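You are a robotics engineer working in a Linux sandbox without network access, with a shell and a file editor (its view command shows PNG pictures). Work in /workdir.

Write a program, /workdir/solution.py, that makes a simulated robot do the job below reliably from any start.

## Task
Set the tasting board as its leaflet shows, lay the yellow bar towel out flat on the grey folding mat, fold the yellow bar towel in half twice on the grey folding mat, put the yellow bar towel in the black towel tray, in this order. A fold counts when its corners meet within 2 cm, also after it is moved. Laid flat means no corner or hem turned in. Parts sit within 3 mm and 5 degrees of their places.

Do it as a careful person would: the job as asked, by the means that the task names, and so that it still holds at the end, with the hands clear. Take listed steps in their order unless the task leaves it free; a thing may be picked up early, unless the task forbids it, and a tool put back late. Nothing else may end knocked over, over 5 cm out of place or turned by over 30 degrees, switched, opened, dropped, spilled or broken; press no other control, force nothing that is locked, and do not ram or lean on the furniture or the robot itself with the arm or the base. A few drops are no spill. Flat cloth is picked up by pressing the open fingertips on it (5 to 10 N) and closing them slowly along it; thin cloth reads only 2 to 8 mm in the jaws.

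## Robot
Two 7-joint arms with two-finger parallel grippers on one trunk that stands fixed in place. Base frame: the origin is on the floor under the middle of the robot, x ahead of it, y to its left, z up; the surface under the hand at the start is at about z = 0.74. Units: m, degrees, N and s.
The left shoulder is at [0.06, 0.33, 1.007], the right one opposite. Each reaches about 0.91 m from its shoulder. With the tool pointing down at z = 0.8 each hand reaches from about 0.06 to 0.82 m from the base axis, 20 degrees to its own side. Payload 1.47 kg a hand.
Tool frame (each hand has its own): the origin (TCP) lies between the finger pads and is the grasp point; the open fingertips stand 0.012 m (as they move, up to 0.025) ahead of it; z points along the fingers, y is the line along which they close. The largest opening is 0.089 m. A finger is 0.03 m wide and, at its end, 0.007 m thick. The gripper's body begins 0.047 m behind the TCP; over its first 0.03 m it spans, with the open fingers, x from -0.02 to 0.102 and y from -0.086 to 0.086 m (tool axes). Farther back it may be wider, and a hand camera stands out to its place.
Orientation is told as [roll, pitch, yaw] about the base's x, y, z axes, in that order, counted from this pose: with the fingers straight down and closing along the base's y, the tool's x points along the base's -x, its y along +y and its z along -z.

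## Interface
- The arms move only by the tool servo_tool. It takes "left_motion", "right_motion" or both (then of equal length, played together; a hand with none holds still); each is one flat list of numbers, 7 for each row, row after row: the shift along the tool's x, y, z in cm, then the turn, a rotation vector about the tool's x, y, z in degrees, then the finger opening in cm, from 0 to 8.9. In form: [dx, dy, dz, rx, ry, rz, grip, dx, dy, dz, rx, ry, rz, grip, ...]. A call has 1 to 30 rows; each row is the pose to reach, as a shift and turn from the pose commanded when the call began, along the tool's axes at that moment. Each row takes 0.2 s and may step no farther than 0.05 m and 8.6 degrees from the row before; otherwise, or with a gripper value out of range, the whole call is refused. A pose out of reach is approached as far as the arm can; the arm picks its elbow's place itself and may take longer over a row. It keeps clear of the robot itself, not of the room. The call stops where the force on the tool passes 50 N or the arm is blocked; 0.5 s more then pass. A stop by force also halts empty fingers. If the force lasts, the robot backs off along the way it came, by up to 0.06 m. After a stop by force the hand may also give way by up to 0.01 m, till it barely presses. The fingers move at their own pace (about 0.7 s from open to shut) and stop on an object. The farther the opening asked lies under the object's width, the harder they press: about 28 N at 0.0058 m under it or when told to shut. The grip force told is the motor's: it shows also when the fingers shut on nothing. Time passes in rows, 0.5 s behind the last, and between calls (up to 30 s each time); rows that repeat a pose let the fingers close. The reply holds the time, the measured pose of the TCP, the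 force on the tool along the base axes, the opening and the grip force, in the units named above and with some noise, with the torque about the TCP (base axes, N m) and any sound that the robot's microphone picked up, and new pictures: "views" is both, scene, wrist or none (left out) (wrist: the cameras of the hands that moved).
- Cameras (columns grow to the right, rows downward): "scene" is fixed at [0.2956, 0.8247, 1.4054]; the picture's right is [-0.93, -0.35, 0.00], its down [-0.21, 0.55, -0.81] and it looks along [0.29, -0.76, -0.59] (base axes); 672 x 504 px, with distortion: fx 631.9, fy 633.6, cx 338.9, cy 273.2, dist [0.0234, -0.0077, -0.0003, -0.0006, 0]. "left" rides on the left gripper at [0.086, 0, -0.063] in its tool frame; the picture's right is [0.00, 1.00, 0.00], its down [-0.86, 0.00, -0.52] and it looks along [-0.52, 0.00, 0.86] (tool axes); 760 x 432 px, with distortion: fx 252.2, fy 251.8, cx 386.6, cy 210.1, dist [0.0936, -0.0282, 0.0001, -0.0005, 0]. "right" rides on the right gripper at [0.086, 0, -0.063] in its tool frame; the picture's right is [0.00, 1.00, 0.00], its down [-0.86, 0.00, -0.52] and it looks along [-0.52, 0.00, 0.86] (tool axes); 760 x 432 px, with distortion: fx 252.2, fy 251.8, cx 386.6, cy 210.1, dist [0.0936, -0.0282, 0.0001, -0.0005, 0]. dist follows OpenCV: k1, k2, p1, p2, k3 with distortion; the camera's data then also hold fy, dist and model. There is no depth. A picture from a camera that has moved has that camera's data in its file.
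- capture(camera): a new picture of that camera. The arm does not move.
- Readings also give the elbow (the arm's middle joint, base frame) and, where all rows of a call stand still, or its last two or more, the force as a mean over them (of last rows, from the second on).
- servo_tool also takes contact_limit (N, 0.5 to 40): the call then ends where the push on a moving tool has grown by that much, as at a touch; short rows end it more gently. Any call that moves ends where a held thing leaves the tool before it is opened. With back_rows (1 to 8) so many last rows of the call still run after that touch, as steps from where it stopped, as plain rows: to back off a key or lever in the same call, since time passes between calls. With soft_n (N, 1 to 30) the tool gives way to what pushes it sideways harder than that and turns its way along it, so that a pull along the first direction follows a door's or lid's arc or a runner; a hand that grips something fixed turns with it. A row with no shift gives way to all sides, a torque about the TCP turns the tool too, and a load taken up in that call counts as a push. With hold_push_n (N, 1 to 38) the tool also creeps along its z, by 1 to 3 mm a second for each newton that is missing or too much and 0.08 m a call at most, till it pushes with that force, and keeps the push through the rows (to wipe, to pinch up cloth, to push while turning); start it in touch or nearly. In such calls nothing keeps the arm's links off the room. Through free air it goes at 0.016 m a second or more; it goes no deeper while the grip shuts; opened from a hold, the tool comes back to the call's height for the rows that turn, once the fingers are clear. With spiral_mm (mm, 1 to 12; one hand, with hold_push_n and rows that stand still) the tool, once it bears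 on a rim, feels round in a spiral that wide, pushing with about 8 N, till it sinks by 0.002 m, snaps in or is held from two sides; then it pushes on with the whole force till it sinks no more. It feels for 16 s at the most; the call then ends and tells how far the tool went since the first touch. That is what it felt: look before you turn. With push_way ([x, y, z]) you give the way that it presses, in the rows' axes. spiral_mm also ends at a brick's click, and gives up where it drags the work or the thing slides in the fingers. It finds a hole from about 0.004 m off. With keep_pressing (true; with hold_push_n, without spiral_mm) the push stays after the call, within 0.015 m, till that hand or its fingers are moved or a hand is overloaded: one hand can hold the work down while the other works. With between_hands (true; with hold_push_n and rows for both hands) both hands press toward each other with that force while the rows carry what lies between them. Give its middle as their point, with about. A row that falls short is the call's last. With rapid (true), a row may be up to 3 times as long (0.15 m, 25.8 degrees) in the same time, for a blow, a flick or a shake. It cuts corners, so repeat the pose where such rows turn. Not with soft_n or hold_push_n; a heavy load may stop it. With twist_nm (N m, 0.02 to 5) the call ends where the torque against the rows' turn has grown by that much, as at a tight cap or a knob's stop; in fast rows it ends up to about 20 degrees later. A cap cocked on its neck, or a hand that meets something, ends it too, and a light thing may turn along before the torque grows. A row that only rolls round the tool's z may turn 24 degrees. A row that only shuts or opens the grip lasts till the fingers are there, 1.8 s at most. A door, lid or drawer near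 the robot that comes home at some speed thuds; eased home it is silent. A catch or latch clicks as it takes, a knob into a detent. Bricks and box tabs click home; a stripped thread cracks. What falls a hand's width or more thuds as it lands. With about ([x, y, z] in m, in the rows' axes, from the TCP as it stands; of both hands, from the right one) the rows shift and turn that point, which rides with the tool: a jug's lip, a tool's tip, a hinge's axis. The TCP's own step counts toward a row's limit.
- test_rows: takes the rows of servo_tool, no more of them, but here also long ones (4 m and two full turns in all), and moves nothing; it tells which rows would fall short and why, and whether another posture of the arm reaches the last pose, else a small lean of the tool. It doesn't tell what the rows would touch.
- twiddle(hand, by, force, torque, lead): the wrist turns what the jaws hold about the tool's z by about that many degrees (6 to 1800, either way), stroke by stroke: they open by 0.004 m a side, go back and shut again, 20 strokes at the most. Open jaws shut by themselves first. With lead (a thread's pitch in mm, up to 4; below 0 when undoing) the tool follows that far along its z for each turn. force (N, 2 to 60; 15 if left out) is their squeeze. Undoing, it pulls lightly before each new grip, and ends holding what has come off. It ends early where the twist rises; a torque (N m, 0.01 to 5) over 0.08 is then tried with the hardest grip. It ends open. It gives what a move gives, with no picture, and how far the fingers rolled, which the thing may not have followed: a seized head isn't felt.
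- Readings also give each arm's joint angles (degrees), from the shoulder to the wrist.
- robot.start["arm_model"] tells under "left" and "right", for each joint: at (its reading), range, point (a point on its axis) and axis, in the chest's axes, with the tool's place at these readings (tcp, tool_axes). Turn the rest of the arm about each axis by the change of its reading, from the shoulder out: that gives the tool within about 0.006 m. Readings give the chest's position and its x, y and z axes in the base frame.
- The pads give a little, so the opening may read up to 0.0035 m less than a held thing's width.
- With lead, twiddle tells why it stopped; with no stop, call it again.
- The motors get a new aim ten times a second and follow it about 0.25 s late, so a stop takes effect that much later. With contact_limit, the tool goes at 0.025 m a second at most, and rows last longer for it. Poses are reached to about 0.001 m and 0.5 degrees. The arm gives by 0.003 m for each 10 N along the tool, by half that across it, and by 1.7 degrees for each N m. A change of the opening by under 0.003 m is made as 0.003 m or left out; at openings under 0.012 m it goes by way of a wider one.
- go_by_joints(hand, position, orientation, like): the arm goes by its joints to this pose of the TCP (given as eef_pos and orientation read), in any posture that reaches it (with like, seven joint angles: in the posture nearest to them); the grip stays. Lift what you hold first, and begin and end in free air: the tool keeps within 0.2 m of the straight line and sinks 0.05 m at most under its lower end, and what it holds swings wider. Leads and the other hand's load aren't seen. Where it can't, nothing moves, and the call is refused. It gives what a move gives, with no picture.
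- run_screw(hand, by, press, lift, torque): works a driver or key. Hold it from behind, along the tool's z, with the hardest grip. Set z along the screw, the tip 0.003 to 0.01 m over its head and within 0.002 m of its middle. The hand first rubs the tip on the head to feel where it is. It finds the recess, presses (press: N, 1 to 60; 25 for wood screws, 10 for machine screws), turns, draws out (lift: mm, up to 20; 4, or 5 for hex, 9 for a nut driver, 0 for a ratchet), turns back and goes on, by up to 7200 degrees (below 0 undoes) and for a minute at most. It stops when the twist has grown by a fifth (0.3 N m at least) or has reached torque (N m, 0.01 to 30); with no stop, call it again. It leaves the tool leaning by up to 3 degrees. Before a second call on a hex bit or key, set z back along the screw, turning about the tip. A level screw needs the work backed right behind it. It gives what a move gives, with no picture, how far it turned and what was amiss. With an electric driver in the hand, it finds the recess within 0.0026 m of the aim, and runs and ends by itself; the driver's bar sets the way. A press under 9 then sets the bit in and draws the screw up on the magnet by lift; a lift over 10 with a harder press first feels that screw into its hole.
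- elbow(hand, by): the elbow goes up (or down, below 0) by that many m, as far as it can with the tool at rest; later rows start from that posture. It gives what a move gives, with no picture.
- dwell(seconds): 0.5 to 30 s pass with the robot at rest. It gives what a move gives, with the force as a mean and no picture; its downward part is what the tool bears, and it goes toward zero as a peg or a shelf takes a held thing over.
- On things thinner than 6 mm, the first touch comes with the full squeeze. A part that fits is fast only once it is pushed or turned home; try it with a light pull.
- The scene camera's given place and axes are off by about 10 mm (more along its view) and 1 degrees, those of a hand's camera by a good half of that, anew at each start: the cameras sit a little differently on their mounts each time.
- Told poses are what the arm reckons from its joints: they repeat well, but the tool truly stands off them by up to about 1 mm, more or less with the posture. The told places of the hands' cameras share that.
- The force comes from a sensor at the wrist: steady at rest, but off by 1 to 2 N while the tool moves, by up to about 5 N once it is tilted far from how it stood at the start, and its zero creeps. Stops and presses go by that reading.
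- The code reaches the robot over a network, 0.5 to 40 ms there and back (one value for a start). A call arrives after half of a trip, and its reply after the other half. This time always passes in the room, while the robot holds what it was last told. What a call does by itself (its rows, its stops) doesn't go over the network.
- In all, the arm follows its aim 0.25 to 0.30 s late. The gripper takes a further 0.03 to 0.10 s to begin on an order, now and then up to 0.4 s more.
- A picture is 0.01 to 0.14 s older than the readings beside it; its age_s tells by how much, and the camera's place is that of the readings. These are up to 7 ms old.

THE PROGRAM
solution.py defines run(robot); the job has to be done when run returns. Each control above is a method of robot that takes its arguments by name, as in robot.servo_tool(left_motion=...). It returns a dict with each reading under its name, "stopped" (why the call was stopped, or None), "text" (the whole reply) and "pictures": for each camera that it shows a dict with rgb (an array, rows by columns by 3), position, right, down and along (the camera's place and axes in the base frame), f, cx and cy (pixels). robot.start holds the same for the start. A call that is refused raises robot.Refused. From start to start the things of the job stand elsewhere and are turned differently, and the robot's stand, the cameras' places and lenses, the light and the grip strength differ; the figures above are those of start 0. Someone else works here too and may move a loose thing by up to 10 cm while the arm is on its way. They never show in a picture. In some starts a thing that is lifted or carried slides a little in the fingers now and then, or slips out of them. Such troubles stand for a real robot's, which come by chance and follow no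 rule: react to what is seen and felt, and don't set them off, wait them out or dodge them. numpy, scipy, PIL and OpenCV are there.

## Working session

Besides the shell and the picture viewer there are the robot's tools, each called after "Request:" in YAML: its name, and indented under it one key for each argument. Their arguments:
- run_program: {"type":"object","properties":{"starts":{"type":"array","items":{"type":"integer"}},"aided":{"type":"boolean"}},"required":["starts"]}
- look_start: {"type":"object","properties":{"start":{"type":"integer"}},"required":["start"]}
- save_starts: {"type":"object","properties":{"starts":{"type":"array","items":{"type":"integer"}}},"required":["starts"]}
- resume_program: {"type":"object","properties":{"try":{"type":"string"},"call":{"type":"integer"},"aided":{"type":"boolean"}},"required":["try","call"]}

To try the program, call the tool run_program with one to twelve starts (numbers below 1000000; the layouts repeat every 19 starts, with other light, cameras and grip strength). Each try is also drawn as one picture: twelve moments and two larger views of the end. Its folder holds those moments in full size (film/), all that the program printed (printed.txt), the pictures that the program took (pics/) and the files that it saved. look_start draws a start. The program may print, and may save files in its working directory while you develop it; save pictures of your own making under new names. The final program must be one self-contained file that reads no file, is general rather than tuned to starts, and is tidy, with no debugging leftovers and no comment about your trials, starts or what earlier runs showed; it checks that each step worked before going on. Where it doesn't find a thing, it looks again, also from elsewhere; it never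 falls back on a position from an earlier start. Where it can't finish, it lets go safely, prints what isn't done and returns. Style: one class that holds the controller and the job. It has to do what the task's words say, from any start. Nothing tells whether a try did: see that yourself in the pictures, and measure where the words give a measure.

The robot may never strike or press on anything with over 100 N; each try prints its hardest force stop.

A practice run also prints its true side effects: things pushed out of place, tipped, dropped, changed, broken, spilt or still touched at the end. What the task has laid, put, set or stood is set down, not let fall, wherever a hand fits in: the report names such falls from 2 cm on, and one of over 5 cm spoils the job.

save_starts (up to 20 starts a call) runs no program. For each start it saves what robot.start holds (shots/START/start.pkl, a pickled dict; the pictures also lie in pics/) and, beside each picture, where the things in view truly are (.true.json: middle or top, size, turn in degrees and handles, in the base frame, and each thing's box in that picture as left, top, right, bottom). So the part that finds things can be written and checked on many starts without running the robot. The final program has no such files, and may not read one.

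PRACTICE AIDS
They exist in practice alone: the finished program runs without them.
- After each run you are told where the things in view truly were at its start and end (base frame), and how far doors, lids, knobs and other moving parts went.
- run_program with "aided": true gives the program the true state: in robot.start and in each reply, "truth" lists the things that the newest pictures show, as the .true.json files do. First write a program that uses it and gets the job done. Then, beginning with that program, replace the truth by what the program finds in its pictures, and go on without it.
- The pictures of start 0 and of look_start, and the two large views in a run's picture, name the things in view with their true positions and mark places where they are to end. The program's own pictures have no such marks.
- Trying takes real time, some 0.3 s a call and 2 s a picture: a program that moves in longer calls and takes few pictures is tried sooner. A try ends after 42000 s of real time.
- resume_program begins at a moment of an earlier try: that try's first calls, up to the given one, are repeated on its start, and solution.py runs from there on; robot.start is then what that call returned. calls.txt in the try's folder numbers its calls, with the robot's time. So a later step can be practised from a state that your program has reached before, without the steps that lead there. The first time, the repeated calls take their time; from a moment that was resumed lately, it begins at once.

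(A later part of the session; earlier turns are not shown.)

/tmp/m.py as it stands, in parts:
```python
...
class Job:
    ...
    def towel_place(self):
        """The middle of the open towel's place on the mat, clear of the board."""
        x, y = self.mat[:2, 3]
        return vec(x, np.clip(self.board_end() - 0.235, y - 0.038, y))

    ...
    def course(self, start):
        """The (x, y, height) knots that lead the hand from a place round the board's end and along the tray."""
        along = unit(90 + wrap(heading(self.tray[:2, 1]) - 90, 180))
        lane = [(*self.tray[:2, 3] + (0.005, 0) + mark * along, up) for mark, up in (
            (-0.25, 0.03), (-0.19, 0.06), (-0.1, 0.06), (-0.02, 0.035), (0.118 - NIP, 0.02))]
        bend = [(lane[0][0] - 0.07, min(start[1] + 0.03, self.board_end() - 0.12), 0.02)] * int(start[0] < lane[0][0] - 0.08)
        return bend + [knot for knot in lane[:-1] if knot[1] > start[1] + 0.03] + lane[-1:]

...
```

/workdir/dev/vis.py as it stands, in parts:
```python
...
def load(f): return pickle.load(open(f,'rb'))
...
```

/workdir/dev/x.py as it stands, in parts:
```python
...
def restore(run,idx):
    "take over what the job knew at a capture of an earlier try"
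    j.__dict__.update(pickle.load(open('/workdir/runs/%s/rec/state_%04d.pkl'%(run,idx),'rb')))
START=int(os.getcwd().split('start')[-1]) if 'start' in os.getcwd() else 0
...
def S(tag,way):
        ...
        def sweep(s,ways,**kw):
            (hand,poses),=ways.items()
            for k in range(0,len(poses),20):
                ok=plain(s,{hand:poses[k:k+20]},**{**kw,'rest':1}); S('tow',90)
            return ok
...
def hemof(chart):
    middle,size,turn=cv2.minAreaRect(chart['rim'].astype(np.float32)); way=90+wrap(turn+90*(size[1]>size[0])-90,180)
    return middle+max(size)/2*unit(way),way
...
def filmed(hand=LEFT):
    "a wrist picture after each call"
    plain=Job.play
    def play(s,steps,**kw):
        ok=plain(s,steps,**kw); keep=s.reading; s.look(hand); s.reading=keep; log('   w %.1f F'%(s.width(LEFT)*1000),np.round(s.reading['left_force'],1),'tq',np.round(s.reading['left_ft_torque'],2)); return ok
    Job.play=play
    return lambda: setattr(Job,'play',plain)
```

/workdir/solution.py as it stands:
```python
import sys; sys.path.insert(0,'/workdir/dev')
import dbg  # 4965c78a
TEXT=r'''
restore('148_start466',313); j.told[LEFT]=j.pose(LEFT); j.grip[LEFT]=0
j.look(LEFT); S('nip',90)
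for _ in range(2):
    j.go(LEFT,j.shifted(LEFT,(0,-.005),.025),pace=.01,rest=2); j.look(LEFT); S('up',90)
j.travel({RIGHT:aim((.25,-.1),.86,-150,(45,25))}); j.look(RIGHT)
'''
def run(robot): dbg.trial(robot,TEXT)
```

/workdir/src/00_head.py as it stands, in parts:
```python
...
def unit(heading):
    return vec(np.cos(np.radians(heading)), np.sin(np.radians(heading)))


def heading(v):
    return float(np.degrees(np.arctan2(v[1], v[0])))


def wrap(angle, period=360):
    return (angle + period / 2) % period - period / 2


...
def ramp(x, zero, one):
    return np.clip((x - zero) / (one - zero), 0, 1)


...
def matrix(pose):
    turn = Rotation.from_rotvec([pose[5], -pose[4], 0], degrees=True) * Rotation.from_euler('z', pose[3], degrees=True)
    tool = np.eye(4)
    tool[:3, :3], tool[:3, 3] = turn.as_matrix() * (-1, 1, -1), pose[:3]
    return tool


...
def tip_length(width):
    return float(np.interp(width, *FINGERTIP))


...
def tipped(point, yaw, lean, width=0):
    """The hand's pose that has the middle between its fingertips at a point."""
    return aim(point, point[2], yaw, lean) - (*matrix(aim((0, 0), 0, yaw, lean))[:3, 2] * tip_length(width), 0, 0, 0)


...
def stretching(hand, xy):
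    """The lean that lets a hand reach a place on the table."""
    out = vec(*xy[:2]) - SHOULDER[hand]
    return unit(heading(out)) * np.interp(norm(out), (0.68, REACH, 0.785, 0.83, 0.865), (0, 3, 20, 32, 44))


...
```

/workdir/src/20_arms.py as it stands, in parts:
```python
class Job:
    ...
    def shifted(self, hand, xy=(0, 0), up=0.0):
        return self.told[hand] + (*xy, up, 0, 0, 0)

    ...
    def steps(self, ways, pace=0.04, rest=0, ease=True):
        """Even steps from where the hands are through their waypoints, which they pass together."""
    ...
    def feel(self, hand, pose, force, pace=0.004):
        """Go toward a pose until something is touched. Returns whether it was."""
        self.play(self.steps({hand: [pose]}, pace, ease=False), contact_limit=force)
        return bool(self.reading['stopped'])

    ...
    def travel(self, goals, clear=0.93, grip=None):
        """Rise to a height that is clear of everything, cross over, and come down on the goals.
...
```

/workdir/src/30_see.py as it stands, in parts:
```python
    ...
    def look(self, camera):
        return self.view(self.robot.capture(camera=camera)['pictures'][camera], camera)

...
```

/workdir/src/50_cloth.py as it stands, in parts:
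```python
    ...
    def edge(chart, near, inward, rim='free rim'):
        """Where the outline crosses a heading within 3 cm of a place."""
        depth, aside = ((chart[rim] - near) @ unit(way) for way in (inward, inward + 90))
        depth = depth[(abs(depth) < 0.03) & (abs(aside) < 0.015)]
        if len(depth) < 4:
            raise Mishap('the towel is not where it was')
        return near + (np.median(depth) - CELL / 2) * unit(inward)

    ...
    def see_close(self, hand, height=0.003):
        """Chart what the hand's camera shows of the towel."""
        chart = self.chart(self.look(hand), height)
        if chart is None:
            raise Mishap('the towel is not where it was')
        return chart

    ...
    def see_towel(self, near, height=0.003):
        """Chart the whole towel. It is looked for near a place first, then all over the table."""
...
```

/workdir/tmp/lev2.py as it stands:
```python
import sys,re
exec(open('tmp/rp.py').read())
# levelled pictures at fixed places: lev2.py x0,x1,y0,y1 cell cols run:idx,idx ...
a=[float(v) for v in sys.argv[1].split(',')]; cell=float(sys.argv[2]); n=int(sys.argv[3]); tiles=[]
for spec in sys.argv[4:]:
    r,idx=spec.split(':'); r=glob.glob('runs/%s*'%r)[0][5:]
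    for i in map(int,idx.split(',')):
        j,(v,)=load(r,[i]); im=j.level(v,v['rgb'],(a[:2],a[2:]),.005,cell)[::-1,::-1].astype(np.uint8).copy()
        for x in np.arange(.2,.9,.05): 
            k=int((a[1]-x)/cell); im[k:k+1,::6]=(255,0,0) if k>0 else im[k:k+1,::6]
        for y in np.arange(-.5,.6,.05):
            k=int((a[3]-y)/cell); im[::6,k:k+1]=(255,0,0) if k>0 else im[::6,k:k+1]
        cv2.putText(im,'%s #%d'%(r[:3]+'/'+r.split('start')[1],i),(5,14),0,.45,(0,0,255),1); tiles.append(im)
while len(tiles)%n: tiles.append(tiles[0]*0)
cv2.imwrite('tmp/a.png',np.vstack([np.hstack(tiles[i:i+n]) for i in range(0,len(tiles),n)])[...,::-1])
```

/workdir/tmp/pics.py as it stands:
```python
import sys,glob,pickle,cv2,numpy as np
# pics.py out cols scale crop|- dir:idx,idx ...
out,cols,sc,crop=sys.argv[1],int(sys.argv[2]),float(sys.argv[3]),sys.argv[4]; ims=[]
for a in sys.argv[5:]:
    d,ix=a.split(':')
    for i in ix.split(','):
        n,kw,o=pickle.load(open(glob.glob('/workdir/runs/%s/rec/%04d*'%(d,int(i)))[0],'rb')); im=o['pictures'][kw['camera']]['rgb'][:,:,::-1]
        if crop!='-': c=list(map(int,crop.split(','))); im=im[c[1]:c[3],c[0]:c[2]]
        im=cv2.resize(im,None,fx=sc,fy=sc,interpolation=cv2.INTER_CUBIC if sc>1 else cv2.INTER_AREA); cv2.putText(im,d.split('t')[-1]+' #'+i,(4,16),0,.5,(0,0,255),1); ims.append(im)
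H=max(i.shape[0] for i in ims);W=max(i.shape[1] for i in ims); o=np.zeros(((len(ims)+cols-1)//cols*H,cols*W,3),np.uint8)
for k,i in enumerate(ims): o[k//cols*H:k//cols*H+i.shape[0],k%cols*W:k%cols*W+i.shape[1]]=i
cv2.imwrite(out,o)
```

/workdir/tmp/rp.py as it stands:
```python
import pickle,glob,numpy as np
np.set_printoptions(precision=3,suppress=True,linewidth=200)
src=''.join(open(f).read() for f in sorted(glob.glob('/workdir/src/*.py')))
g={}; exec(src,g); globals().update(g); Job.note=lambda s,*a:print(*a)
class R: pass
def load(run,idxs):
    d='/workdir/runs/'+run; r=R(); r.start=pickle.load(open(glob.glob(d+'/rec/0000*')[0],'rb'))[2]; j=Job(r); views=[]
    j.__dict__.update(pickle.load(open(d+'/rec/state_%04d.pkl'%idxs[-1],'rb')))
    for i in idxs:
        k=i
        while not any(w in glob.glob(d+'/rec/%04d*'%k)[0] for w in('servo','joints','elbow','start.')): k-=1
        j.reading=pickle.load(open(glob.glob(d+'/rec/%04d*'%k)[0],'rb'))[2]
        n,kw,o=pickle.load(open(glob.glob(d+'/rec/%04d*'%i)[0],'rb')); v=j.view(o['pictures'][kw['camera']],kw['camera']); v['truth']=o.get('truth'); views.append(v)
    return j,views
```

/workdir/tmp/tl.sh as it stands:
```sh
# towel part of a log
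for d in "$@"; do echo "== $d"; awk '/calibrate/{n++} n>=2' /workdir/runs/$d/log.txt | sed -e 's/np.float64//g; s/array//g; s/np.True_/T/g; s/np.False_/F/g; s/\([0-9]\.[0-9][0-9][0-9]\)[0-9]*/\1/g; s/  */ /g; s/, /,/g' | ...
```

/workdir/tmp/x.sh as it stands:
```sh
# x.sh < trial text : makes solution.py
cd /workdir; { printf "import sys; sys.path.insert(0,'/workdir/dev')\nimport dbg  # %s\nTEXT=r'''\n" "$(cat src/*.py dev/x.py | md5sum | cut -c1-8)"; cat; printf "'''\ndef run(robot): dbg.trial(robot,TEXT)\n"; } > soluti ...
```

```bash
cd /workdir && python tmp/pics.py tmp/a.png 2 1.3 150,40,620,400 151_start466:1,7,12 148_start466:327; python - <<'E'
import pickle,glob
for i in (318,319,320,321,322,323,324,325,326,630,631,632,633,634,635,636):
    n,kw,o=pickle.load(open(glob.glob('runs/148_start466/rec/%04d*'%i)[0],'rb')); print(i,o['time_s'],o['left_eef_pos'],o['left_orientation'],o['left_width'],o['left_force'],o['stopped'],'|',o['text'].split('\n')[0][:150], [l for l in o['text'].split('\n') if 'sound' in l])
E
```

```text
318 600.4 [0.6756, 0.1238, 0.8022] [0.3, 0.0, 146.6] 0.0092 [-0.7, 0.3, -0.1] None | time_s: 600.4 []
319 606.7 [0.6761, 0.4128, 0.7841] [0.0, -0.1, 178.4] 0.0096 [-0.6, 0.0, 0.3] None | time_s: 606.7 []
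320 608.5 [0.6757, 0.4049, 0.7827] [-19.8, 0.0, 178.3] 0.0092 [-0.6, 0.1, 0.1] None | time_s: 608.5 []
321 610.2 [0.6769, 0.4303, 0.7896] [-20.2, -0.1, 178.4] 0.0501 [-0.8, -0.1, 0.2] None | time_s: 610.2 []
322 611.7 [0.6767, 0.4295, 0.7785] [-20.1, -0.1, 178.3] 0.0501 [-0.6, 0.1, 1.3] stopped in row 5 (left hand): the force on the tool changed by as much as was asked; the commanded pose now lies on the row's line, as far along as the tool got | time_s: 611.7 []
323 613.7 [0.6754, 0.4163, 0.7747] [-20.1, -0.1, 178.3] 0.0508 [-0.4, 0.1, 2.8] None | time_s: 613.7 []
324 615.8 [0.6751, 0.4174, 0.8538] [-19.7, -0.1, 178.3] 0.0501 [-0.7, 0.1, 0.1] None | time_s: 615.8 []
325 618.8 [0.573, 0.3581, 1.0997] [0.2, 25.0, 179.9] 0.0888 [-0.6, 0.3, 0.1] None | time_s: 618.8 []
326 619.9 [0.5737, 0.3568, 1.1001] [0.2, 25.0, 179.9] 0.0888 [-0.5, 0.3, 0.2] None | time_s: 619.9 []
630 1279.9 [0.6749, 0.4151, 0.783] [0.1, -0.2, 178.7] 0.01 [-0.7, 0.3, -0.2] None | time_s: 1279.9 []
631 1281.7 [0.6744, 0.4069, 0.7825] [-19.8, -0.1, 179.1] 0.01 [-0.9, 0.2, 0.1] None | time_s: 1281.7 []
632 1283.4 [0.6745, 0.4321, 0.7895] [-19.8, 0.0, 179.1] 0.0501 [-0.9, 0.0, 0.0] None | time_s: 1283.4 []
633 1284.9 [0.6751, 0.4325, 0.7806] [-19.8, -0.1, 179.1] 0.0501 [-0.9, 0.1, 0.9] stopped in row 5 (left hand): the force on the tool changed by as much as was asked; the commanded pose now lies on the row's line, as far along as the tool got | time_s: 1284.9 []
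634 1286.8 [0.6748, 0.4182, 0.7765] [-20.4, 0.3, 179.1] 0.0504 [-1.0, 0.5, 2.2] None | time_s: 1286.8 []
635 1289.0 [0.675, 0.4184, 0.8555] [-20.4, 0.3, 179.1] 0.0501 [-0.8, 0.3, -0.1] None | time_s: 1289.0 []
636 1291.9 [0.5733, 0.3592, 1.0998] [0.0, 24.9, 180.0] 0.0888 [-0.8, 0.4, -0.1] None | time_s: 1291.9 []
```

View /workdir/tmp/a.png

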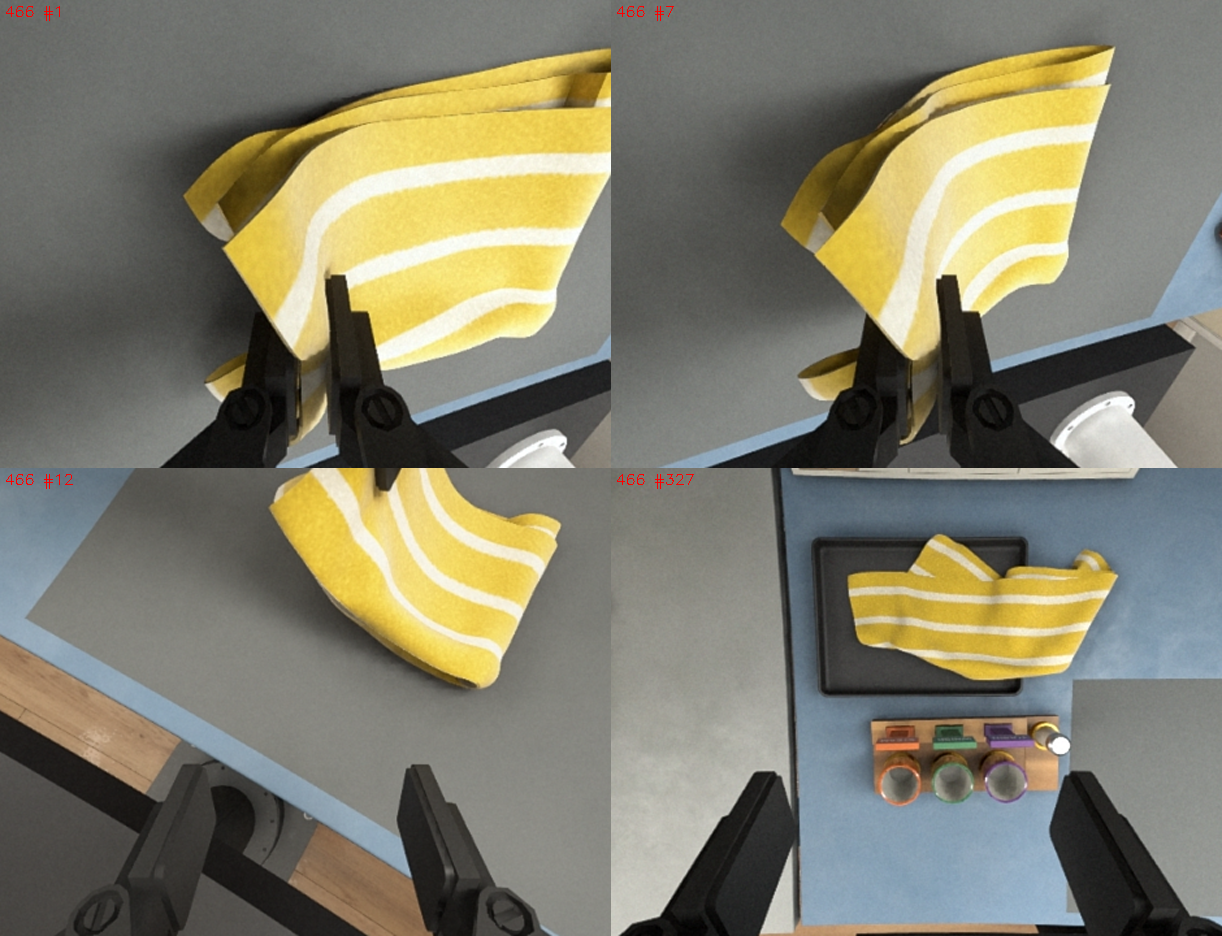

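```bash
cd /workdir && cat >> dev/x.py <<'E'
def stow_variant(last=.013,rise=.007,keep=0,opening=((0,0),(.013,0),(.025,3),(.037,10),(.05,17),(.05,20)),height=.02,drag=.015,nip=.06,off=0,force=10):
    global NIP
    NIP=nip
    def take_hems(self, hem, way):
        def fingers(width, up):
            width = max(width, 0.005)
            thick = np.interp(width, (0.005, 0.013, 0.03), (0.004, 0.0045, 0.0038))
            roll = np.degrees(np.arcsin(thick / (width + 0.007)))
            ahead, down = width / 2 * unit(roll)
            point = vec(*hem + (ahead - NIP) * unit(way)+off*unit(way-90), TABLE + thick + up - down)
            return tipped(point, way + 90, stretching(LEFT, hem) - roll * unit(way), width)
        span = NIP + 0.01
        self.travel({**REST, LEFT: fingers(span, 0.08)}, grip=span)
        hem = self.edge(self.see_close(LEFT, 0.008), hem, way + 180)
        self.go(LEFT, fingers(span, 0.025))
        self.feel(LEFT, fingers(span, -0.02), 2)
        up = self.told[LEFT][2] - fingers(span, 0)[2]
        self.play({LEFT: [(fingers(width, up), width) for width in (span, span, *np.linspace(span, last, 10),last)]}, hold_push_n=force)
        self.play({LEFT: [(fingers(width, rise), width) for width in (last, last, last, 0, 0, 0)]})
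        self.go(LEFT, self.shifted(LEFT, 0.01 * unit(way), 0.03-rise), pace=0.006, rest=1)
        self.note('hems', hem * 1000, way, up * 1000, self.width(LEFT) * 1000)
    def tow(self, way, knots):
        tool, lean = matrix(self.told[LEFT]), self.told[LEFT][4:]
        knots = np.array([tool[:3, 3] + tool[:3, 2] * tip_length(0) - (0, 0, TABLE), *knots])
        marks = np.r_[0, np.cumsum(norm(np.diff(knots, axis=0), axis=1))]
        tail, poses = knots[0, :2] - TRAIL * unit(way), []
        for mark in np.linspace(0, marks[-1], int(marks[-1] / 0.005) + 2)[1:]:
            *xy, up = (np.interp(mark, marks, values) for values in knots.T)
            way += wrap(heading(xy - tail) - way)
            tail = xy - TRAIL * unit(way)
            poses.append(tipped(vec(*xy, TABLE + up), way + 90, stretching(LEFT, xy) + lean * ramp(mark, 0.05, 0)-keep*ramp(mark,0,.05)*unit(way)))
        self.sweep({LEFT: poses}, pace=0.012, rest=2)
        self.note('towed', way, self.width(LEFT) * 1000)
        return way
    def set_hems(self, way):
        def fingers(width, lean, up, back=0):
            point = vec(*rear + (width / 2 - back) * unit(way), TABLE + up + width / 2 * np.sin(np.radians(lean)))
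            return tipped(point, self.told[LEFT][3], stretching(LEFT, rear) + lean * unit(way), width)
        tool = matrix(self.told[LEFT])
        rear = (tool[:3, 3] + tool[:3, 2] * tip_length(0))[:2]
        self.go(LEFT, fingers(*opening[0], height), pace=0.01)
        self.play({LEFT: [(fingers(*o, height), o[0]) for o in opening]}); S('opened',90)
        if drag:
            self.feel(LEFT, fingers(*opening[-1], 0), 2)
            up = self.told[LEFT][2] - fingers(*opening[-1], 0)[2]
            self.play(self.steps({LEFT: [fingers(*opening[-1], up, drag)]}, pace=0.004), hold_push_n=3)
        self.go(LEFT, self.shifted(LEFT, up=0.08), pace=0.02)
    Job.take_hems,Job.tow,Job.set_hems=take_hems,tow,set_hems
FOLDED={466:307,473:305,463:290,465:324,462:294,457:322,461:326,464:329,469:304,451:302}
def stow_test(film=True):
    restore('148_start%d'%START,FOLDED[START])
    chart=j.see_towel(vec(FOLD_X + 0.07, j.towel_place()[1]),.01); hem,way=hemof(chart); S('before',90)
    stop=filmed() if film else lambda:0
    j.take_hems(hem,way); S('nip',90)
    way=j.tow(way,j.course(hem-NIP*unit(way))); S('towed',90); j.set_hems(way); stop(); S('end',90); j.look(LEFT)
E
sh tmp/x.sh <<'E'
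stow_variant(keep=15,opening=((0,-5),(.013,-5),(.025,2),(.037,9),(.05,16),(.05,20))); stow_test()
E
```

```text
(no output)
```

Request:
resume_program:
  try: "148_start466"
  call: 307
  aided: true

```text
start 466: the program ran to its end; ended at 616 s after 35 calls; force stops 0; side effects: none; picture: runs/152_start466/film.png
truly, at the start (base frame, m): tasting board middle [0.486, 0.293, 0.752], turned -89.0 degrees; orange tasting cup middle [0.341, 0.262, 0.766], turned 4.0 degrees; orange name sign middle [0.287, 0.498, 0.78], turned -151.0 degrees; green tasting cup middle [0.387, 0.455, 0.766], turned 87.0 degrees; green name sign middle [0.279, 0.342, 0.78], turned -30.0 degrees; purple tasting cup middle [0.381, 0.348, 0.766], turned 175.0 degrees; purple name sign middle [0.312, 0.405, 0.78], turned -96.0 degrees; cocoa shaker middle [0.356, 0.18, 0.769], turned -150.0 degrees; yellow bar towel middle [0.679, -0.006, 0.745], its own corners [[0.632, 0.179, 0.741], [0.7, 0.043, 0.743], [0.699, -0.086, 0.743], [0.629, 0.113, 0.742]], 43% lying open; grey folding mat top [0.42, -0.1, 0.74], turned 90.0 degrees; black towel tray inside top [0.67, 0.355, 0.744], turned 90.0 degrees; short post middle [0.525, 0.825, 0.779], turned 90.0 degrees
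truly, at the end (base frame, m): tasting board middle [0.486, 0.293, 0.752], turned -89.0 degrees; orange tasting cup middle [0.466, 0.382, 0.778], turned 105.0 degrees; orange name sign middle [0.521, 0.383, 0.789], turned -89.0 degrees; green tasting cup middle [0.467, 0.316, 0.778], turned -21.0 degrees; green name sign middle [0.522, 0.316, 0.789], turned -88.0 degrees; purple tasting cup middle [0.468, 0.25, 0.778], turned 87.0 degrees; purple name sign middle [0.524, 0.251, 0.789], turned 91.0 degrees; cocoa shaker middle [0.516, 0.188, 0.781], turned 151.0 degrees; yellow bar towel middle [0.67, 0.348, 0.75], its own corners [[0.726, 0.449, 0.755], [0.725, 0.442, 0.756], [0.732, 0.444, 0.748], [0.731, 0.437, 0.747]], 26% lying open; grey folding mat top [0.42, -0.1, 0.74], turned 90.0 degrees; black towel tray inside top [0.67, 0.355, 0.744], turned 90.0 degrees; black towel tray middle [0.67, 0.355, 0.752], turned -90.0 degrees; leaflet middle [0.94, 0.299, 0.873], turned -91.0 degrees; orange t-shirt middle [0.41, -0.505, 0.749], its own corners (two of the hem, then the upper outer ends) [[0.438, -0.49, 0.748], [0.516, -0.411, 0.755], [0.49, -0.73, 0.741], [0.511, -0.438, 0.748]], the middle of its top edge [0.534, -0.475, 0.742], 46% lying open; water glass lid middle [0.69, 0.79, 0.747], turned -90.0 degrees; long post middle [0.77, 0.796, 0.799], turned 90.0 degrees
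```

Request:
resume_program:
  try: "148_start473"
  call: 305
  aided: true

```text
start 473: the program ran to its end; ended at 615 s after 35 calls; force stops 0; side effects: none; picture: runs/153_start473/film.png
truly, at the start (base frame, m): tasting board middle [0.494, 0.201, 0.752], turned -89.0 degrees; orange tasting cup middle [0.373, 0.084, 0.766], turned 74.0 degrees; orange name sign middle [0.268, 0.414, 0.78], turned 145.0 degrees; green tasting cup middle [0.394, 0.315, 0.766], turned 169.0 degrees; green name sign middle [0.389, 0.175, 0.78], turned 34.0 degrees; purple tasting cup middle [0.263, 0.284, 0.766], turned -74.0 degrees; purple name sign middle [0.354, 0.251, 0.78], turned 23.0 degrees; cocoa shaker middle [0.277, 0.12, 0.769], turned 57.0 degrees; yellow bar towel middle [0.683, -0.092, 0.744], its own corners [[0.646, 0.097, 0.741], [0.71, -0.046, 0.743], [0.698, -0.177, 0.743], [0.64, 0.03, 0.742]], 43% lying open; grey folding mat top [0.42, -0.2, 0.74], turned 90.0 degrees; black towel tray inside top [0.67, 0.255, 0.744], turned 90.0 degrees; black towel tray middle [0.67, 0.255, 0.752], turned -90.0 degrees
truly, at the end (base frame, m): tasting board middle [0.494, 0.201, 0.752], turned -89.0 degrees; orange tasting cup middle [0.475, 0.289, 0.778], turned 25.0 degrees; orange name sign middle [0.529, 0.29, 0.789], turned 91.0 degrees; green tasting cup middle [0.476, 0.224, 0.778], turned 80.0 degrees; green name sign middle [0.53, 0.225, 0.789], turned -89.0 degrees; purple tasting cup middle [0.477, 0.158, 0.778], turned -153.0 degrees; purple name sign middle [0.531, 0.158, 0.789], turned -89.0 degrees; yellow bar towel middle [0.678, 0.259, 0.749], its own corners [[0.728, 0.366, 0.753], [0.725, 0.363, 0.751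], [0.73, 0.361, 0.745], [0.731, 0.356, 0.745]], 26% lying open; grey folding mat top [0.42, -0.2, 0.74], turned 90.0 degrees; black towel tray inside top [0.67, 0.255, 0.744], turned 90.0 degrees; black towel tray middle [0.67, 0.255, 0.752], turned -90.0 degrees; leaflet middle [0.934, 0.2, 0.873], turned -90.0 degrees; orange t-shirt middle [0.41, -0.605, 0.749], its own corners (two of the hem, then the upper outer ends) [[0.438, -0.589, 0.748], [0.516, -0.511, 0.755], [0.49, -0.829, 0.741], [0.511, -0.538, 0.748]], the middle of its top edge [0.534, -0.574, 0.742], 46% lying open; water glass lid middle [0.69, 0.69, 0.747], turned -90.0 degrees; long post middle [0.77, 0.696, 0.799], turned 90.0 degrees; valve rod middle [0.6, 0.7, 0.781], turned -90.0 degrees
```

```bash
cd /workdir; for r in runs/15[23]*; do grep -E 'S |hems|towed|!!|Err' $r/log.txt | cut -c1-130; grep 'look left' $r/log.txt | cut -d' ' -f1 | tr '\n' ' '; echo; done
```

```text
#3 S before [485   6 748] al [ 1 -4  0  1] lat [ 1  3 -2 -3] z [9 9 8 7] max 8 w 88.8 88.8 F [-0.6 -0.1  0.2] tray [0, 0]
  t593 hems [425.481  10.98 ] 92.291 -0.25 4.8
#18 S nip [474 -20 790] al [-5 -1  3  2] lat [-5  1  0  3] z [73 59 36 34] max 40 w 4.8 69.9 F [-0.5 -0.1  0.1] tray [0, 0]
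  t606 towed 88.486 4.8
#22 S towed [725 427 782] al [-11   1   5   5] lat [-4  1  1  2] z [65 49 29 24] max 44 w 4.8 69.9 F [-0.7 -0.1  0.1] tray [0.67, 
#27 S opened [729 452 752] al [ 7 -1  1 -7] lat [ 2  3 -3 -2] z [15 17  8  8] max 15 w 50.4 69.9 F [-0.4  0.3  0.9] tray [0.67, 0.
#34 S end [728 443 752] al [ 6 -1  1 -6] lat [ 2  3 -4 -3] z [15 16  8  7] max 15 w 50.4 69.9 F [-0.6  0.1  0.2] tray [0.67, 0.355
#5 #7 #9 #11 #13 #15 #17 #21 #24 #26 #29 #31 #33 #35 
#3 S before [488 -98 746] al [ 1 -3  1  2] lat [-2  1  2  1] z [12  8  4  1] max 11 w 88.8 88.8 F [0.3 0.3 0.1] tray [0, 0]
  t592 hems [427.241 -93.03 ] 92.291 0.15 6.0
#18 S nip [ 473 -116  790] al [ 3  2 -1 -3] lat [-4  5  0 -2] z [63 62 39 34] max 29 w 6.0 70.0 F [0.6 0.  0.2] tray [0, 0]
  t605 towed 88.454 4.8
#22 S towed [727 329 785] al [-8  4  3  0] lat [-5  6  2 -2] z [65 56 33 26] max 39 w 4.8 70.0 F [ 0.3 -0.3  0.4] tray [0.67, 0.25
#27 S opened [726 368 750] al [ 4  1 -1 -5] lat [ 0  4  0 -2] z [14 14  5  5] max 12 w 50.4 70.0 F [-0.2  0.2 -0.5] tray [0.67, 0.
#34 S end [728 361 748] al [ 5  2  0 -5] lat [ 0  3 -2 -3] z [13 11  5  5] max 13 w 50.4 70.0 F [-0.1 -0.1  0.1] tray [0.67, 0.255
#5 #7 #9 #11 #13 #15 #17 #21 #24 #26 #29 #31 #33 #35 
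```

```bash
cd /workdir && awk '/flat\?/,0' runs/148_start460/log.txt | grep -v 'corners \[' | sed -E "s/np.float64//g; s/'draw.*'short': (None|'[a-z]*'), 'yaws.*\}\}/ \1/; s/array//g" | awk '{k=$4; if ($1 ~ /^#/ && k==prev) next; if ($1 ~ /^#/) prev=k; print}' | cut -c1-170 | head -120
```

```text
  t307 flat? blunt [-0.781 -0.781 -0.781 42.173] misfit [ -58.878 -133.53    -1.267 -269.665    9.48 ]
  t307 pair {'worth': (0.6611021189689636), 'hem': 'short', 'order': ('left', 'right'),  'right' [([0.699, 0.079]), ([ 0.762, -0.059])]
#200 look right [[641,58,741],[702,-85,743],[696,-217,744],[635,-9,742]] top 765 open 0.44 d 155 216 67 132 280 101
  t322 flat? blunt [ 0.197 -0.988 -0.574 42.172] misfit [ -60.794 -137.297   -0.289 -270.105   10.636]
  t322 pair {'worth': (0.8234959441423416), 'hem': 'short', 'order': ('left', 'right'),  None [([0.641, 0.057]), ([ 0.704, -0.082])]
  t330 corner left [0.641 0.057] [([0.642, 0.059])]
  t338 gather [1.9]
#210 look right [[643,29,757],[704,-83,743],[696,-216,744],[640,-8,755]] top 766 open 0.43 d 128 215 37 133 251 99
  t344 corner right [ 0.704 -0.082] [([ 0.706, -0.083])]
  t352 gather [3.0]
  t365 taut 0.242 0.7
#229 look right [[297,-16,741],[311,-276,751],[706,-271,743],[689,-17,741]] top 751 open 0.99 d 260 254 392 395 481 458
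  t382 flat? blunt [ 3.442 11.212  2.727  5.555] misfit [ 125.168 -151.686  126.881 -137.202   17.088]
  t382 pair {'worth': (2.0703281837929217), 'hem': 'long', 'order': ('right', 'left'),  None [([ 0.697, -0.01 ]), ([ 0.302, -0.012])]
  t386 corner right [ 0.302 -0.012] [([ 0.299, -0.013])]
  t394 gather [2.2]
#239 look left [[292,-41,762],[303,-273,751],[693,-254,743],[664,-1,741]] top 773 open 0.97 d 232 254 374 390 454 452
  t400 corner left [ 0.667 -0.01 ] [([0.674, 0.006])]
  t408 gather [3.3]
  t418 taut 0.368 1.7
#253 look right [[332,-397,757],[590,-392,751],[600,8,743],[353,-15,743]] top 757 open 0.99 d 258 248 382 400 485 445
  t435 flat? blunt [21.827  2.726  6.274  2.726] misfit [-28.677  -9.638   0.851   4.971  20.095]
#272 look right [[327,-393,741],[594,-380,750],[586,24,743],[332,3,741]] top 750 open 1.0 d 267 254 396 404 490 464
  t481 flat? blunt [18.282  0.614  1.313  2.028] misfit [-11.769  -4.924   0.187  -5.789  15.07 ]
#283 look right [[327,-393,741],[594,-380,750],[586,24,743],[331,4,741]] top 750 open 1.0 d 267 255 397 404 490 465
  t506 flat? blunt [16.866  1.312  1.312  2.726] misfit [-9.59  -5.324  0.741 -6.105 13.807]
  t506 pair {'worth': (2.058504428853408), 'hem': 'long', 'order': ('left', 'right'),  None [([0.327, 0.013]), ([ 0.327, -0.391])]
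  t517 corner left [0.327 0.013] [([0.326, 0.012])]
  t524 gather [3.0]
#296 look right [[325,-391,741],[593,-377,750],[584,27,743],[350,-13,769]] top 773 open 0.98 d 268 238 379 404 491 438
  t528 corner right [ 0.327 -0.391] [([ 0.328, -0.392])]
  t536 gather [1.5]
#304 look right [[328,-388,743],[591,-380,750],[583,24,743],[350,-13,769]] top 773 open 0.98 d 263 237 376 404 484 439
  t541 corner right [ 0.327 -0.391] [([ 0.329, -0.388])]
  t548 gather [2.2]
  t557 taut 0.363 0.85
#318 look right [[332,-398,741],[597,-401,750],[598,3,743],[354,-19,744]] top 752 open 0.99 d 265 244 379 404 481 452
  t575 flat? blunt [22.524  1.313  0.615  3.46 ] misfit [-18.267  -5.07   -2.078 -19.029  22.12 ]
#339 look right [[322,-384,741],[587,-378,750],[580,26,743],[332,1,741]] top 752 open 1.0 d 265 249 385 404 484 456
  t627 flat? blunt [18.998  1.313  1.313  4.141] misfit [ -7.225  -6.047  -0.329 -26.249  19.362]
#350 look right [[316,-375,741],[582,-364,750],[567,39,743],[313,18,741]] top 750 open 0.99 d 266 254 393 403 484 467
  t652 flat? blunt [13.345  2.037  0.623  3.45 ] misfit [ -2.321  -6.715  -0.223 -16.575  15.427]
  t652 pair {'worth': (2.4739236754725322), 'hem': 'long', 'order': ('left', 'right'),  None [([0.569, 0.039]), ([ 0.586, -0.364])]
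  t661 corner left [0.569 0.039] [([0.569, 0.04 ])]
  t668 gather [1.5]
#364 look left [[316,-373,741],[582,-363,750],[568,38,744],[317,19,741]] top 750 open 0.98 d 266 251 392 401 482 465
  t673 corner left [0.569 0.039] [([0.57 , 0.038])]
  t681 gather [1.9]
#371 look right [[316,-372,741],[582,-363,750],[546,2,773],[320,20,741]] top 773 open 0.96 d 266 228 392 367 440 464
  t686 corner right [ 0.586 -0.364] [([ 0.583, -0.359])]
  t694 gather [3.3]
  t704 taut 0.365 1.45
#387 look right [[612,-393,744],[350,-393,752],[316,0,742],[576,4,751]] top 758 open 0.98 d 262 260 398 394 492 456
  t724 flat? blunt [2.041 9.849 0.63  7.028] misfit [ -3.617  -5.09   -7.46  -12.704  12.654]
#408 look right [[612,-394,743],[342,-406,748],[317,2,742],[583,10,754]] top 754 open 1.0 d 270 266 405 408 493 480
  t771 flat? blunt [ 2.796  2.796  0.63  -0.781] misfit [ 0.758 -2.287  1.822  0.085  8.589]
  t775 middles {'left': ([0.45, 0.02]), 'right': ([ 0.474, -0.393])}
  t790 gather [3.0, 3.0]
#424 look right [[485,-417,752],[485,-410,748],[486,0,741],[486,-13,757]] top 757 open 0.52 d 8 20 404 410 417 397
  t808 FOLD [-3.837  6.43  -2.959 11.828  5.927]
  t823 lifter -0.42 1.9
  t842 clasp 2.2
#444 look left [[469,-395,965],[449,-414,927],[482,-96,741],[482,-109,756]] top 967 open 0.37 d 46 19 354 369 373 351
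  t862 goal [482.813 -95.321] 177.446
#454 look right [[477,-78,744],[487,-99,757],[482,-96,741],[487,-102,748]] top 760 open 0.28 d 26 10 26 17 18 9
  t888 FOLD [-7.149 12.466  6.322 -4.806  5.198]
  t891 flat? blunt [ 0.622  4.863 -0.791  1.309] misfit [-142.565 -190.817 -127.569 -206.067    4.97 ]
  t891 pair {'worth': (0.3972257953473496), 'hem': 'short', 'order': ('left', 'right'),  None [([ 0.477, -0.075]), ([ 0.501, -0.295])]
  t900 corner left [ 0.477 -0.075] [([ 0.478, -0.077])]
  t908 gather [1.9]
#467 look right [[480,-78,744],[473,-99,778],[485,-96,741],[489,-101,749]] top 778 open 0.27 d 40 10 25 39 18 33
  t913 corner right [ 0.501 -0.295] [([ 0.499, -0.294])]
  t920 gather [4.4]
  t928 taut 0.206 -10.45
#479 look right [[338,-59,741],[309,-28,755],[586,-34,741],[643,-115,741]] top 790 open 0.38 d 44 99 310 277 249 345
  t946 flat? blunt [ 0.808  8.823 -0.589  9.41 ] misfit [  71.539 -269.944   98.562 -307.708   -0.406]
  t946 pair {'worth': (0.3443954601413487), 'hem': 'long', 'order': ('left', 'right'),  None [([ 0.305, -0.027]), ([ 0.679, -0.131])]
  t957 corner left [ 0.305 -0.027] [([ 0.311, -0.023])]
  t964 gather [2.2]
#492 look right [[336,-61,744],[345,-34,787],[586,-34,741],[642,-116,741]] top 790 open 0.38 d 51 99 310 245 251 311
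  t970 corner right [ 0.679 -0.131] [([ 0.679, -0.133])]
  t977 gather [3.0]
  t997 taut 0.399 0.75
#515 look right [[362,-148,741],[355,6,763],[593,-306,741],[372,-415,745]] top 774 open 0.55 d 155 246 267 393 279 421
  t1015 flat? blunt [-0.796 28.886 45.154  9.799] misfit [-229.934  -41.931  -19.732    9.353   25.1  ]
  t1015 pair {'worth': (0.35684625421902494), 'hem': 'long', 'order': ('left', 'right'),  None [([0.355, 0.018]), ([ 0.594, -0.302])]
  t1024 corner left [0.355 0.018] [([0.349, 0.008])]
  t1031 gather [1.9]
#528 look right [[360,-150,741],[342,-28,796],[592,-306,741],[371,-411,745]] top 796 open 0.55 d 135 244 261 377 279 387
  t1037 corner right [ 0.594 -0.302] [([ 0.591, -0.302])]
  t1044 gather [2.2]
  t1052 taut 0.349 0.85
#541 look right [[579,26,741],[325,-28,741],[343,-383,753],[593,-362,741]] top 767 open 0.93 d 259 251 388 355 472 428
  t1071 flat? blunt [ 0.71   1.295 18.319  8.436] misfit [-15.826 -21.507   3.709 -28.104  11.886]
#555 look right [[579,26,741],[325,-29,741],[342,-389,750],[589,-357,741]] top 767 open 0.94 d 259 249 383 360 477 421
  t1100 flat? blunt [-1.362  3.453 19.73   0.63 ] misfit [-15.987 -24.297   6.625 -21.786  10.185]
#565 look right [[593,14,741],[336,-49,741],[357,-406,750],[605,-371,741]] top 766 open 0.94 d 264 250 385 357 481 419
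  t1121 flat? blunt [-0.78   2.04  19.069  1.389] misfit [-11.872 -22.053   9.026 -22.275   8.523]
  t1121 pair {'worth': (2.922029567622773), 'hem': 'long', 'order': ('left', 'right'),  None [([ 0.338, -0.02 ]), ([ 0.356, -0.408])]
  t1131 corner left [ 0.338 -0.02 ] [([ 0.343, -0.023])]
  t1138 gather [3.0]
#578 look right [[591,16,741],[354,-64,775],[356,-403,750],[605,-370,741]] top 781 open 0.93 d 252 251 386 339 480 397
  t1142 corner right [ 0.356 -0.408] [([ 0.356, -0.402])]
  t1150 gather [2.2]
  t1157 taut 0.341 0.8
#591 look right [[589,29,741],[329,-39,741],[346,-389,753],[597,-361,741]] top 767 open 0.94 d 268 252 390 350 483 418
  t1175 flat? blunt [-0.028  1.288 17.657  4.205] misfit [ -9.297 -20.774   7.449 -27.257   9.884]
#605 look right [[593,24,741],[332,-47,741],[354,-402,750],[601,-363,741]] top 766 open 0.95 d 270 250 387 355 488 414
  t1205 flat? blunt [-0.781  0.629 19.716  1.391] misfit [ -7.595 -19.579   8.576 -23.804   9.129]
#615 look right [[604,12,741],[344,-65,741],[368,-417,749],[616,-375,741]] top 765 open 0.97 d 271 251 387 352 489 412
  t1225 flat? blunt [-0.012  0.627 19.833 -0.012] misfit [ -4.265 -19.602   9.188 -25.819   9.6  ]
  t1225 pair {'worth': (2.987184062546795), 'hem': 'long', 'order': ('left', 'right'),  None [([ 0.342, -0.036]), ([ 0.368, -0.42 ])]
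  t1235 corner left [ 0.342 -0.036] [([ 0.349, -0.037])]
  t1243 gather [3.0]
#628 look right [[600,15,741],[361,-78,776],[369,-417,749],[616,-374,741]] top 784 open 0.94 d 258 250 389 340 489 392
  t1247 corner right [ 0.368 -0.42 ] [([ 0.37 , -0.418])]
  t1254 gather [1.9]
  t1268 taut 0.372 0.85
#646 look right [[592,47,741],[332,-30,741],[355,-386,750],[604,-344,741]] top 766 open 0.94 d 271 252 391 356 493 415
  t1285 flat? blunt [ 0.63   0.63  17.659  2.04 ] misfit [ -8.267 -19.819   7.472 -25.621  10.621]
```

```bash
cd /workdir && python tmp/lev2.py .27,.66,-.45,.1 .0017 4 148_start460:253,272,283,318,350,387,408,424,454,479,515,541,555,565,591,646
```

```text
(no output)
```

View /workdir/tmp/a.png

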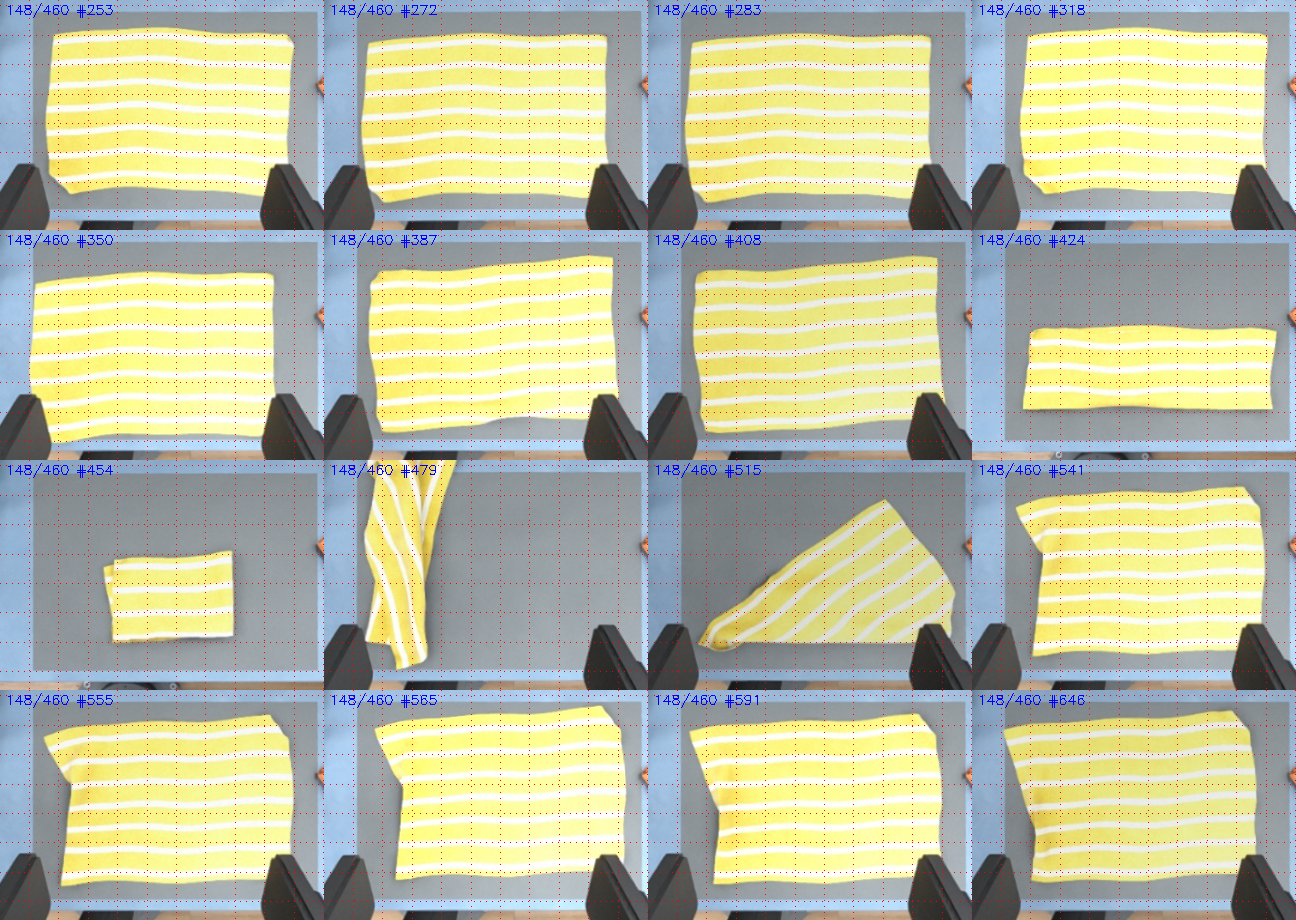

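```bash
cd /workdir && cat > tmp/lay.py <<'E'
import sys,glob,re
# lay-out history up to the first fold
for r in sorted(sum((glob.glob('runs/%s*'%p) for p in sys.argv[1:]),[])):
    out=[]
    for l in open(r+'/log.txt'):
        if 'middles' in l: break
        if 'flat?' in l:
            b,m=[[float(x) for x in s.split()] for s in re.findall(r'\[(.*?)\]',l)]
            out.append('b(%s)'%','.join('%d'%round(x) for x in b) if max(map(abs,m))<50 else '.')
        elif 'gather' in l: out.append(l.split('[')[1].split(']')[0])
        elif ' corner left' in l: out.append('L')
        elif ' corner right' in l: out.append('R')
        elif 'mishap' in l: out.append('!')
        elif 'fetch' in l: out.append('fetch')
    if out: print(r[5:8],r.split('start')[1],' '.join(out).replace('L ','L').replace('R ','R'))
E
ls runs | cut -c1-3 | uniq -c | awk '$1>5' | tail -6; python tmp/lay.py 146 148 $(ls runs | cut -c1-3 | uniq -c | awk '$1>5{print $2}' | tail -4 | head -2)
```

```text
     12 111
     12 115
     12 117
     12 134
     12 146
     12 148
117 424 . . L2.3 R2.3 . R2.3 L2.9 b(1,2,8,3) b(3,0,1,3)
117 425 . L2.0 R2.9 . R2.0 L2.9 b(18,0,3,2) b(15,3,2,3) b(13,1,3,2) L1.6 L2.3 R2.0 b(0,10,1,0) b(-1,3,1,1)
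117 426 . . L1.9 R3.2 . R1.9 L2.4 b(6,1,8,3) b(8,1,0,2) b(2,1,0,1)
117 427 . . L2.4 R2.4 . R1.9 L2.4 b(9,0,5,3) b(8,1,-1,5) b(1,1,-1,3)
117 428 . . L2.3 R2.7 . R2.3 L2.7 b(7,1,8,3) b(11,0,0,2) b(3,2,1,3)
117 429 . . L2.1 R2.5 . R2.1 L2.5 b(19,0,5,3) b(6,1,1,3) b(1,3,1,3)
117 430 . L2.0 R2.4 . R2.0 L3.3 b(22,1,1,4) b(7,1,0,3) b(1,3,0,3)
117 431 . L2.4 R2.4 . R2.4 L2.8 b(7,1,14,3) b(3,1,0,4)
117 432 . L0.0 L2.5 R2.5 . R2.5 L3.2 b(5,1,7,3) b(6,1,1,3)
117 433 . L2.1 R2.4 . R2.1 L2.1 b(8,1,5,1) b(6,1,1,2) b(4,1,1,2)
117 434 . L2.3 R2.9 . R2.3 L3.2 b(19,2,6,4) b(6,1,0,3) b(3,1,0,3)
117 435 . . L1.9 R2.8 . R1.9 L2.5 b(21,2,8,3) b(6,3,0,2)
134 436 . . L2.3 R2.3 . R2.3 L2.7 b(11,1,3,4) b(3,1,3,3)
134 437 . . L2.4 R2.7 . R2.4 L2.7 b(8,1,7,3) b(3,1,1,3)
134 438 . . L2.2 R3.0 . R1.9 L2.2 b(3,1,3,3) b(1,1,0,3)
134 439 . L2.5 R3.1 . R2.8 L1.9 . R2.5 L2.8 b(3,1,1,1) b(3,1,1,2)
134 440 . L1.9 R2.4 . R1.9 L2.4 b(8,1,18,3) b(11,1,-2,2) b(1,0,-2,3)
134 441 . . L1.9 R3.2 . R2.6 L3.2 b(20,1,8,3) b(6,3,0,3)
134 442 . L2.2 R2.2 . R2.2 L3.0 b(5,2,6,4) b(5,1,0,4)
134 443 . . L2.3 R2.3 . R1.9 L2.3 b(5,-1,6,3) b(3,0,1,2)
134 444 . L2.1 R3.1 . R2.9 L3.1 b(18,1,6,3) b(6,1,1,4)
134 445 . . L2.1 R3.2 . R2.4 L2.4 b(6,1,4,3) b(3,1,0,3)
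134 446 . . L2.4 R2.9 . R1.9 L2.4 b(6,1,6,2) b(2,1,1,2)
134 447 . . L2.4 R2.4 . R2.0 L2.7 b(3,1,8,3) b(6,1,1,3)
146 448 . . L2.2 R3.3 . R2.2 L3.0 b(20,1,6,3) b(6,0,3,3)
146 449 . L2.0 R2.4 . R2.0 L2.4 b(6,0,5,3) b(3,0,0,3)
146 450 . L2.0 R2.4 . R2.0 L2.4 b(8,1,4,2) b(1,0,0,2)
146 451 . L0.0 L6.0 R2.4 . R2.0 L2.4 b(6,2,8,2) R2.8 L6.8 b(25,3,9,2) b(32,3,1,3) R2.4 L2.4 b(21,1,-2,10) b(30,0,0,0) R2.0 L2.0 b(10,6,0,1) b(11,4,-2,3) b(16,5,0,1) L0.0 L0.0 ! b(16,3,0,0) b(24,4,0,0)
146 452 . L1.9 R2.9 . R1.9 L2.9 b(8,2,4,3) b(9,1,1,3) b(2,1,1,3)
146 453 . L2.0 R2.8 . R2.0 L2.8 b(5,2,5,2) b(8,1,1,1) b(3,1,1,2)
146 454 . . L2.1 R3.2 . R2.1 L3.2 b(7,1,6,4) b(3,1,1,4)
146 455 . . L2.4 R3.2 . R1.9 L2.9 b(16,1,16,3) b(7,3,1,1) b(2,3,1,1)
146 456 . . L2.1 R2.8 . R2.1 L3.2 b(12,1,8,3) b(3,1,-2,3)
146 457 . L2.1 R3.3 . R2.1 L2.4 b(2,2,6,3) . R2.4 L2.4 b(3,4,3,7) b(3,3,3,3)
146 458 . L2.4 R2.8 . R2.4 L2.8 b(6,2,8,1) b(3,2,0,1)
146 459 . L2.3 R3.2 . R2.1 L2.3 b(13,0,5,2) b(9,1,1,3) b(3,1,1,3)
148 451 . . L2.4 R2.4 . R2.4 L2.8 b(13,1,7,4) b(5,0,0,4)
148 457 . L2.4 R2.7 . R2.4 L2.7 b(20,3,6,4) b(8,1,2,3) b(3,1,1,3)
148 460 . . L1.9 R3.0 . R2.2 L3.3 b(22,3,6,3) b(18,1,1,2) b(17,1,1,3) L3.0 R1.5 R2.2 b(23,1,1,3) b(19,1,1,4) b(13,2,1,3) L1.5 L1.9 R3.3 b(2,10,1,7) b(3,3,1,-1)
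148 461 . L2.4 R2.4 . R1.9 L2.9 b(12,3,6,0) b(4,2,1,1)
148 462 . . L2.4 R2.7 . R2.0 L2.7 b(3,3,9,4) b(3,3,1,2)
148 463 . L2.2 R3.0 . R2.2 L3.0 b(3,0,3,4) b(5,0,-1,3)
148 464 . . L2.1 R3.2 . R2.1 L2.3 b(12,1,8,1) b(11,1,0,1) b(1,1,1,1)
148 465 . . L2.0 R3.1 . R2.0 L2.7 b(6,1,8,3) b(5,1,-2,3)
148 466 . . L2.3 R2.9 . R2.0 L2.3 b(8,1,6,4) b(5,0,0,3)
148 469 . L2.7 R2.7 . R2.3 L2.7 b(6,1,6,2) b(6,1,-2,2)
148 473 . . L2.0 R2.8 . R2.4 L2.8 b(1,3,8,1) b(1,2,-1,2)
```

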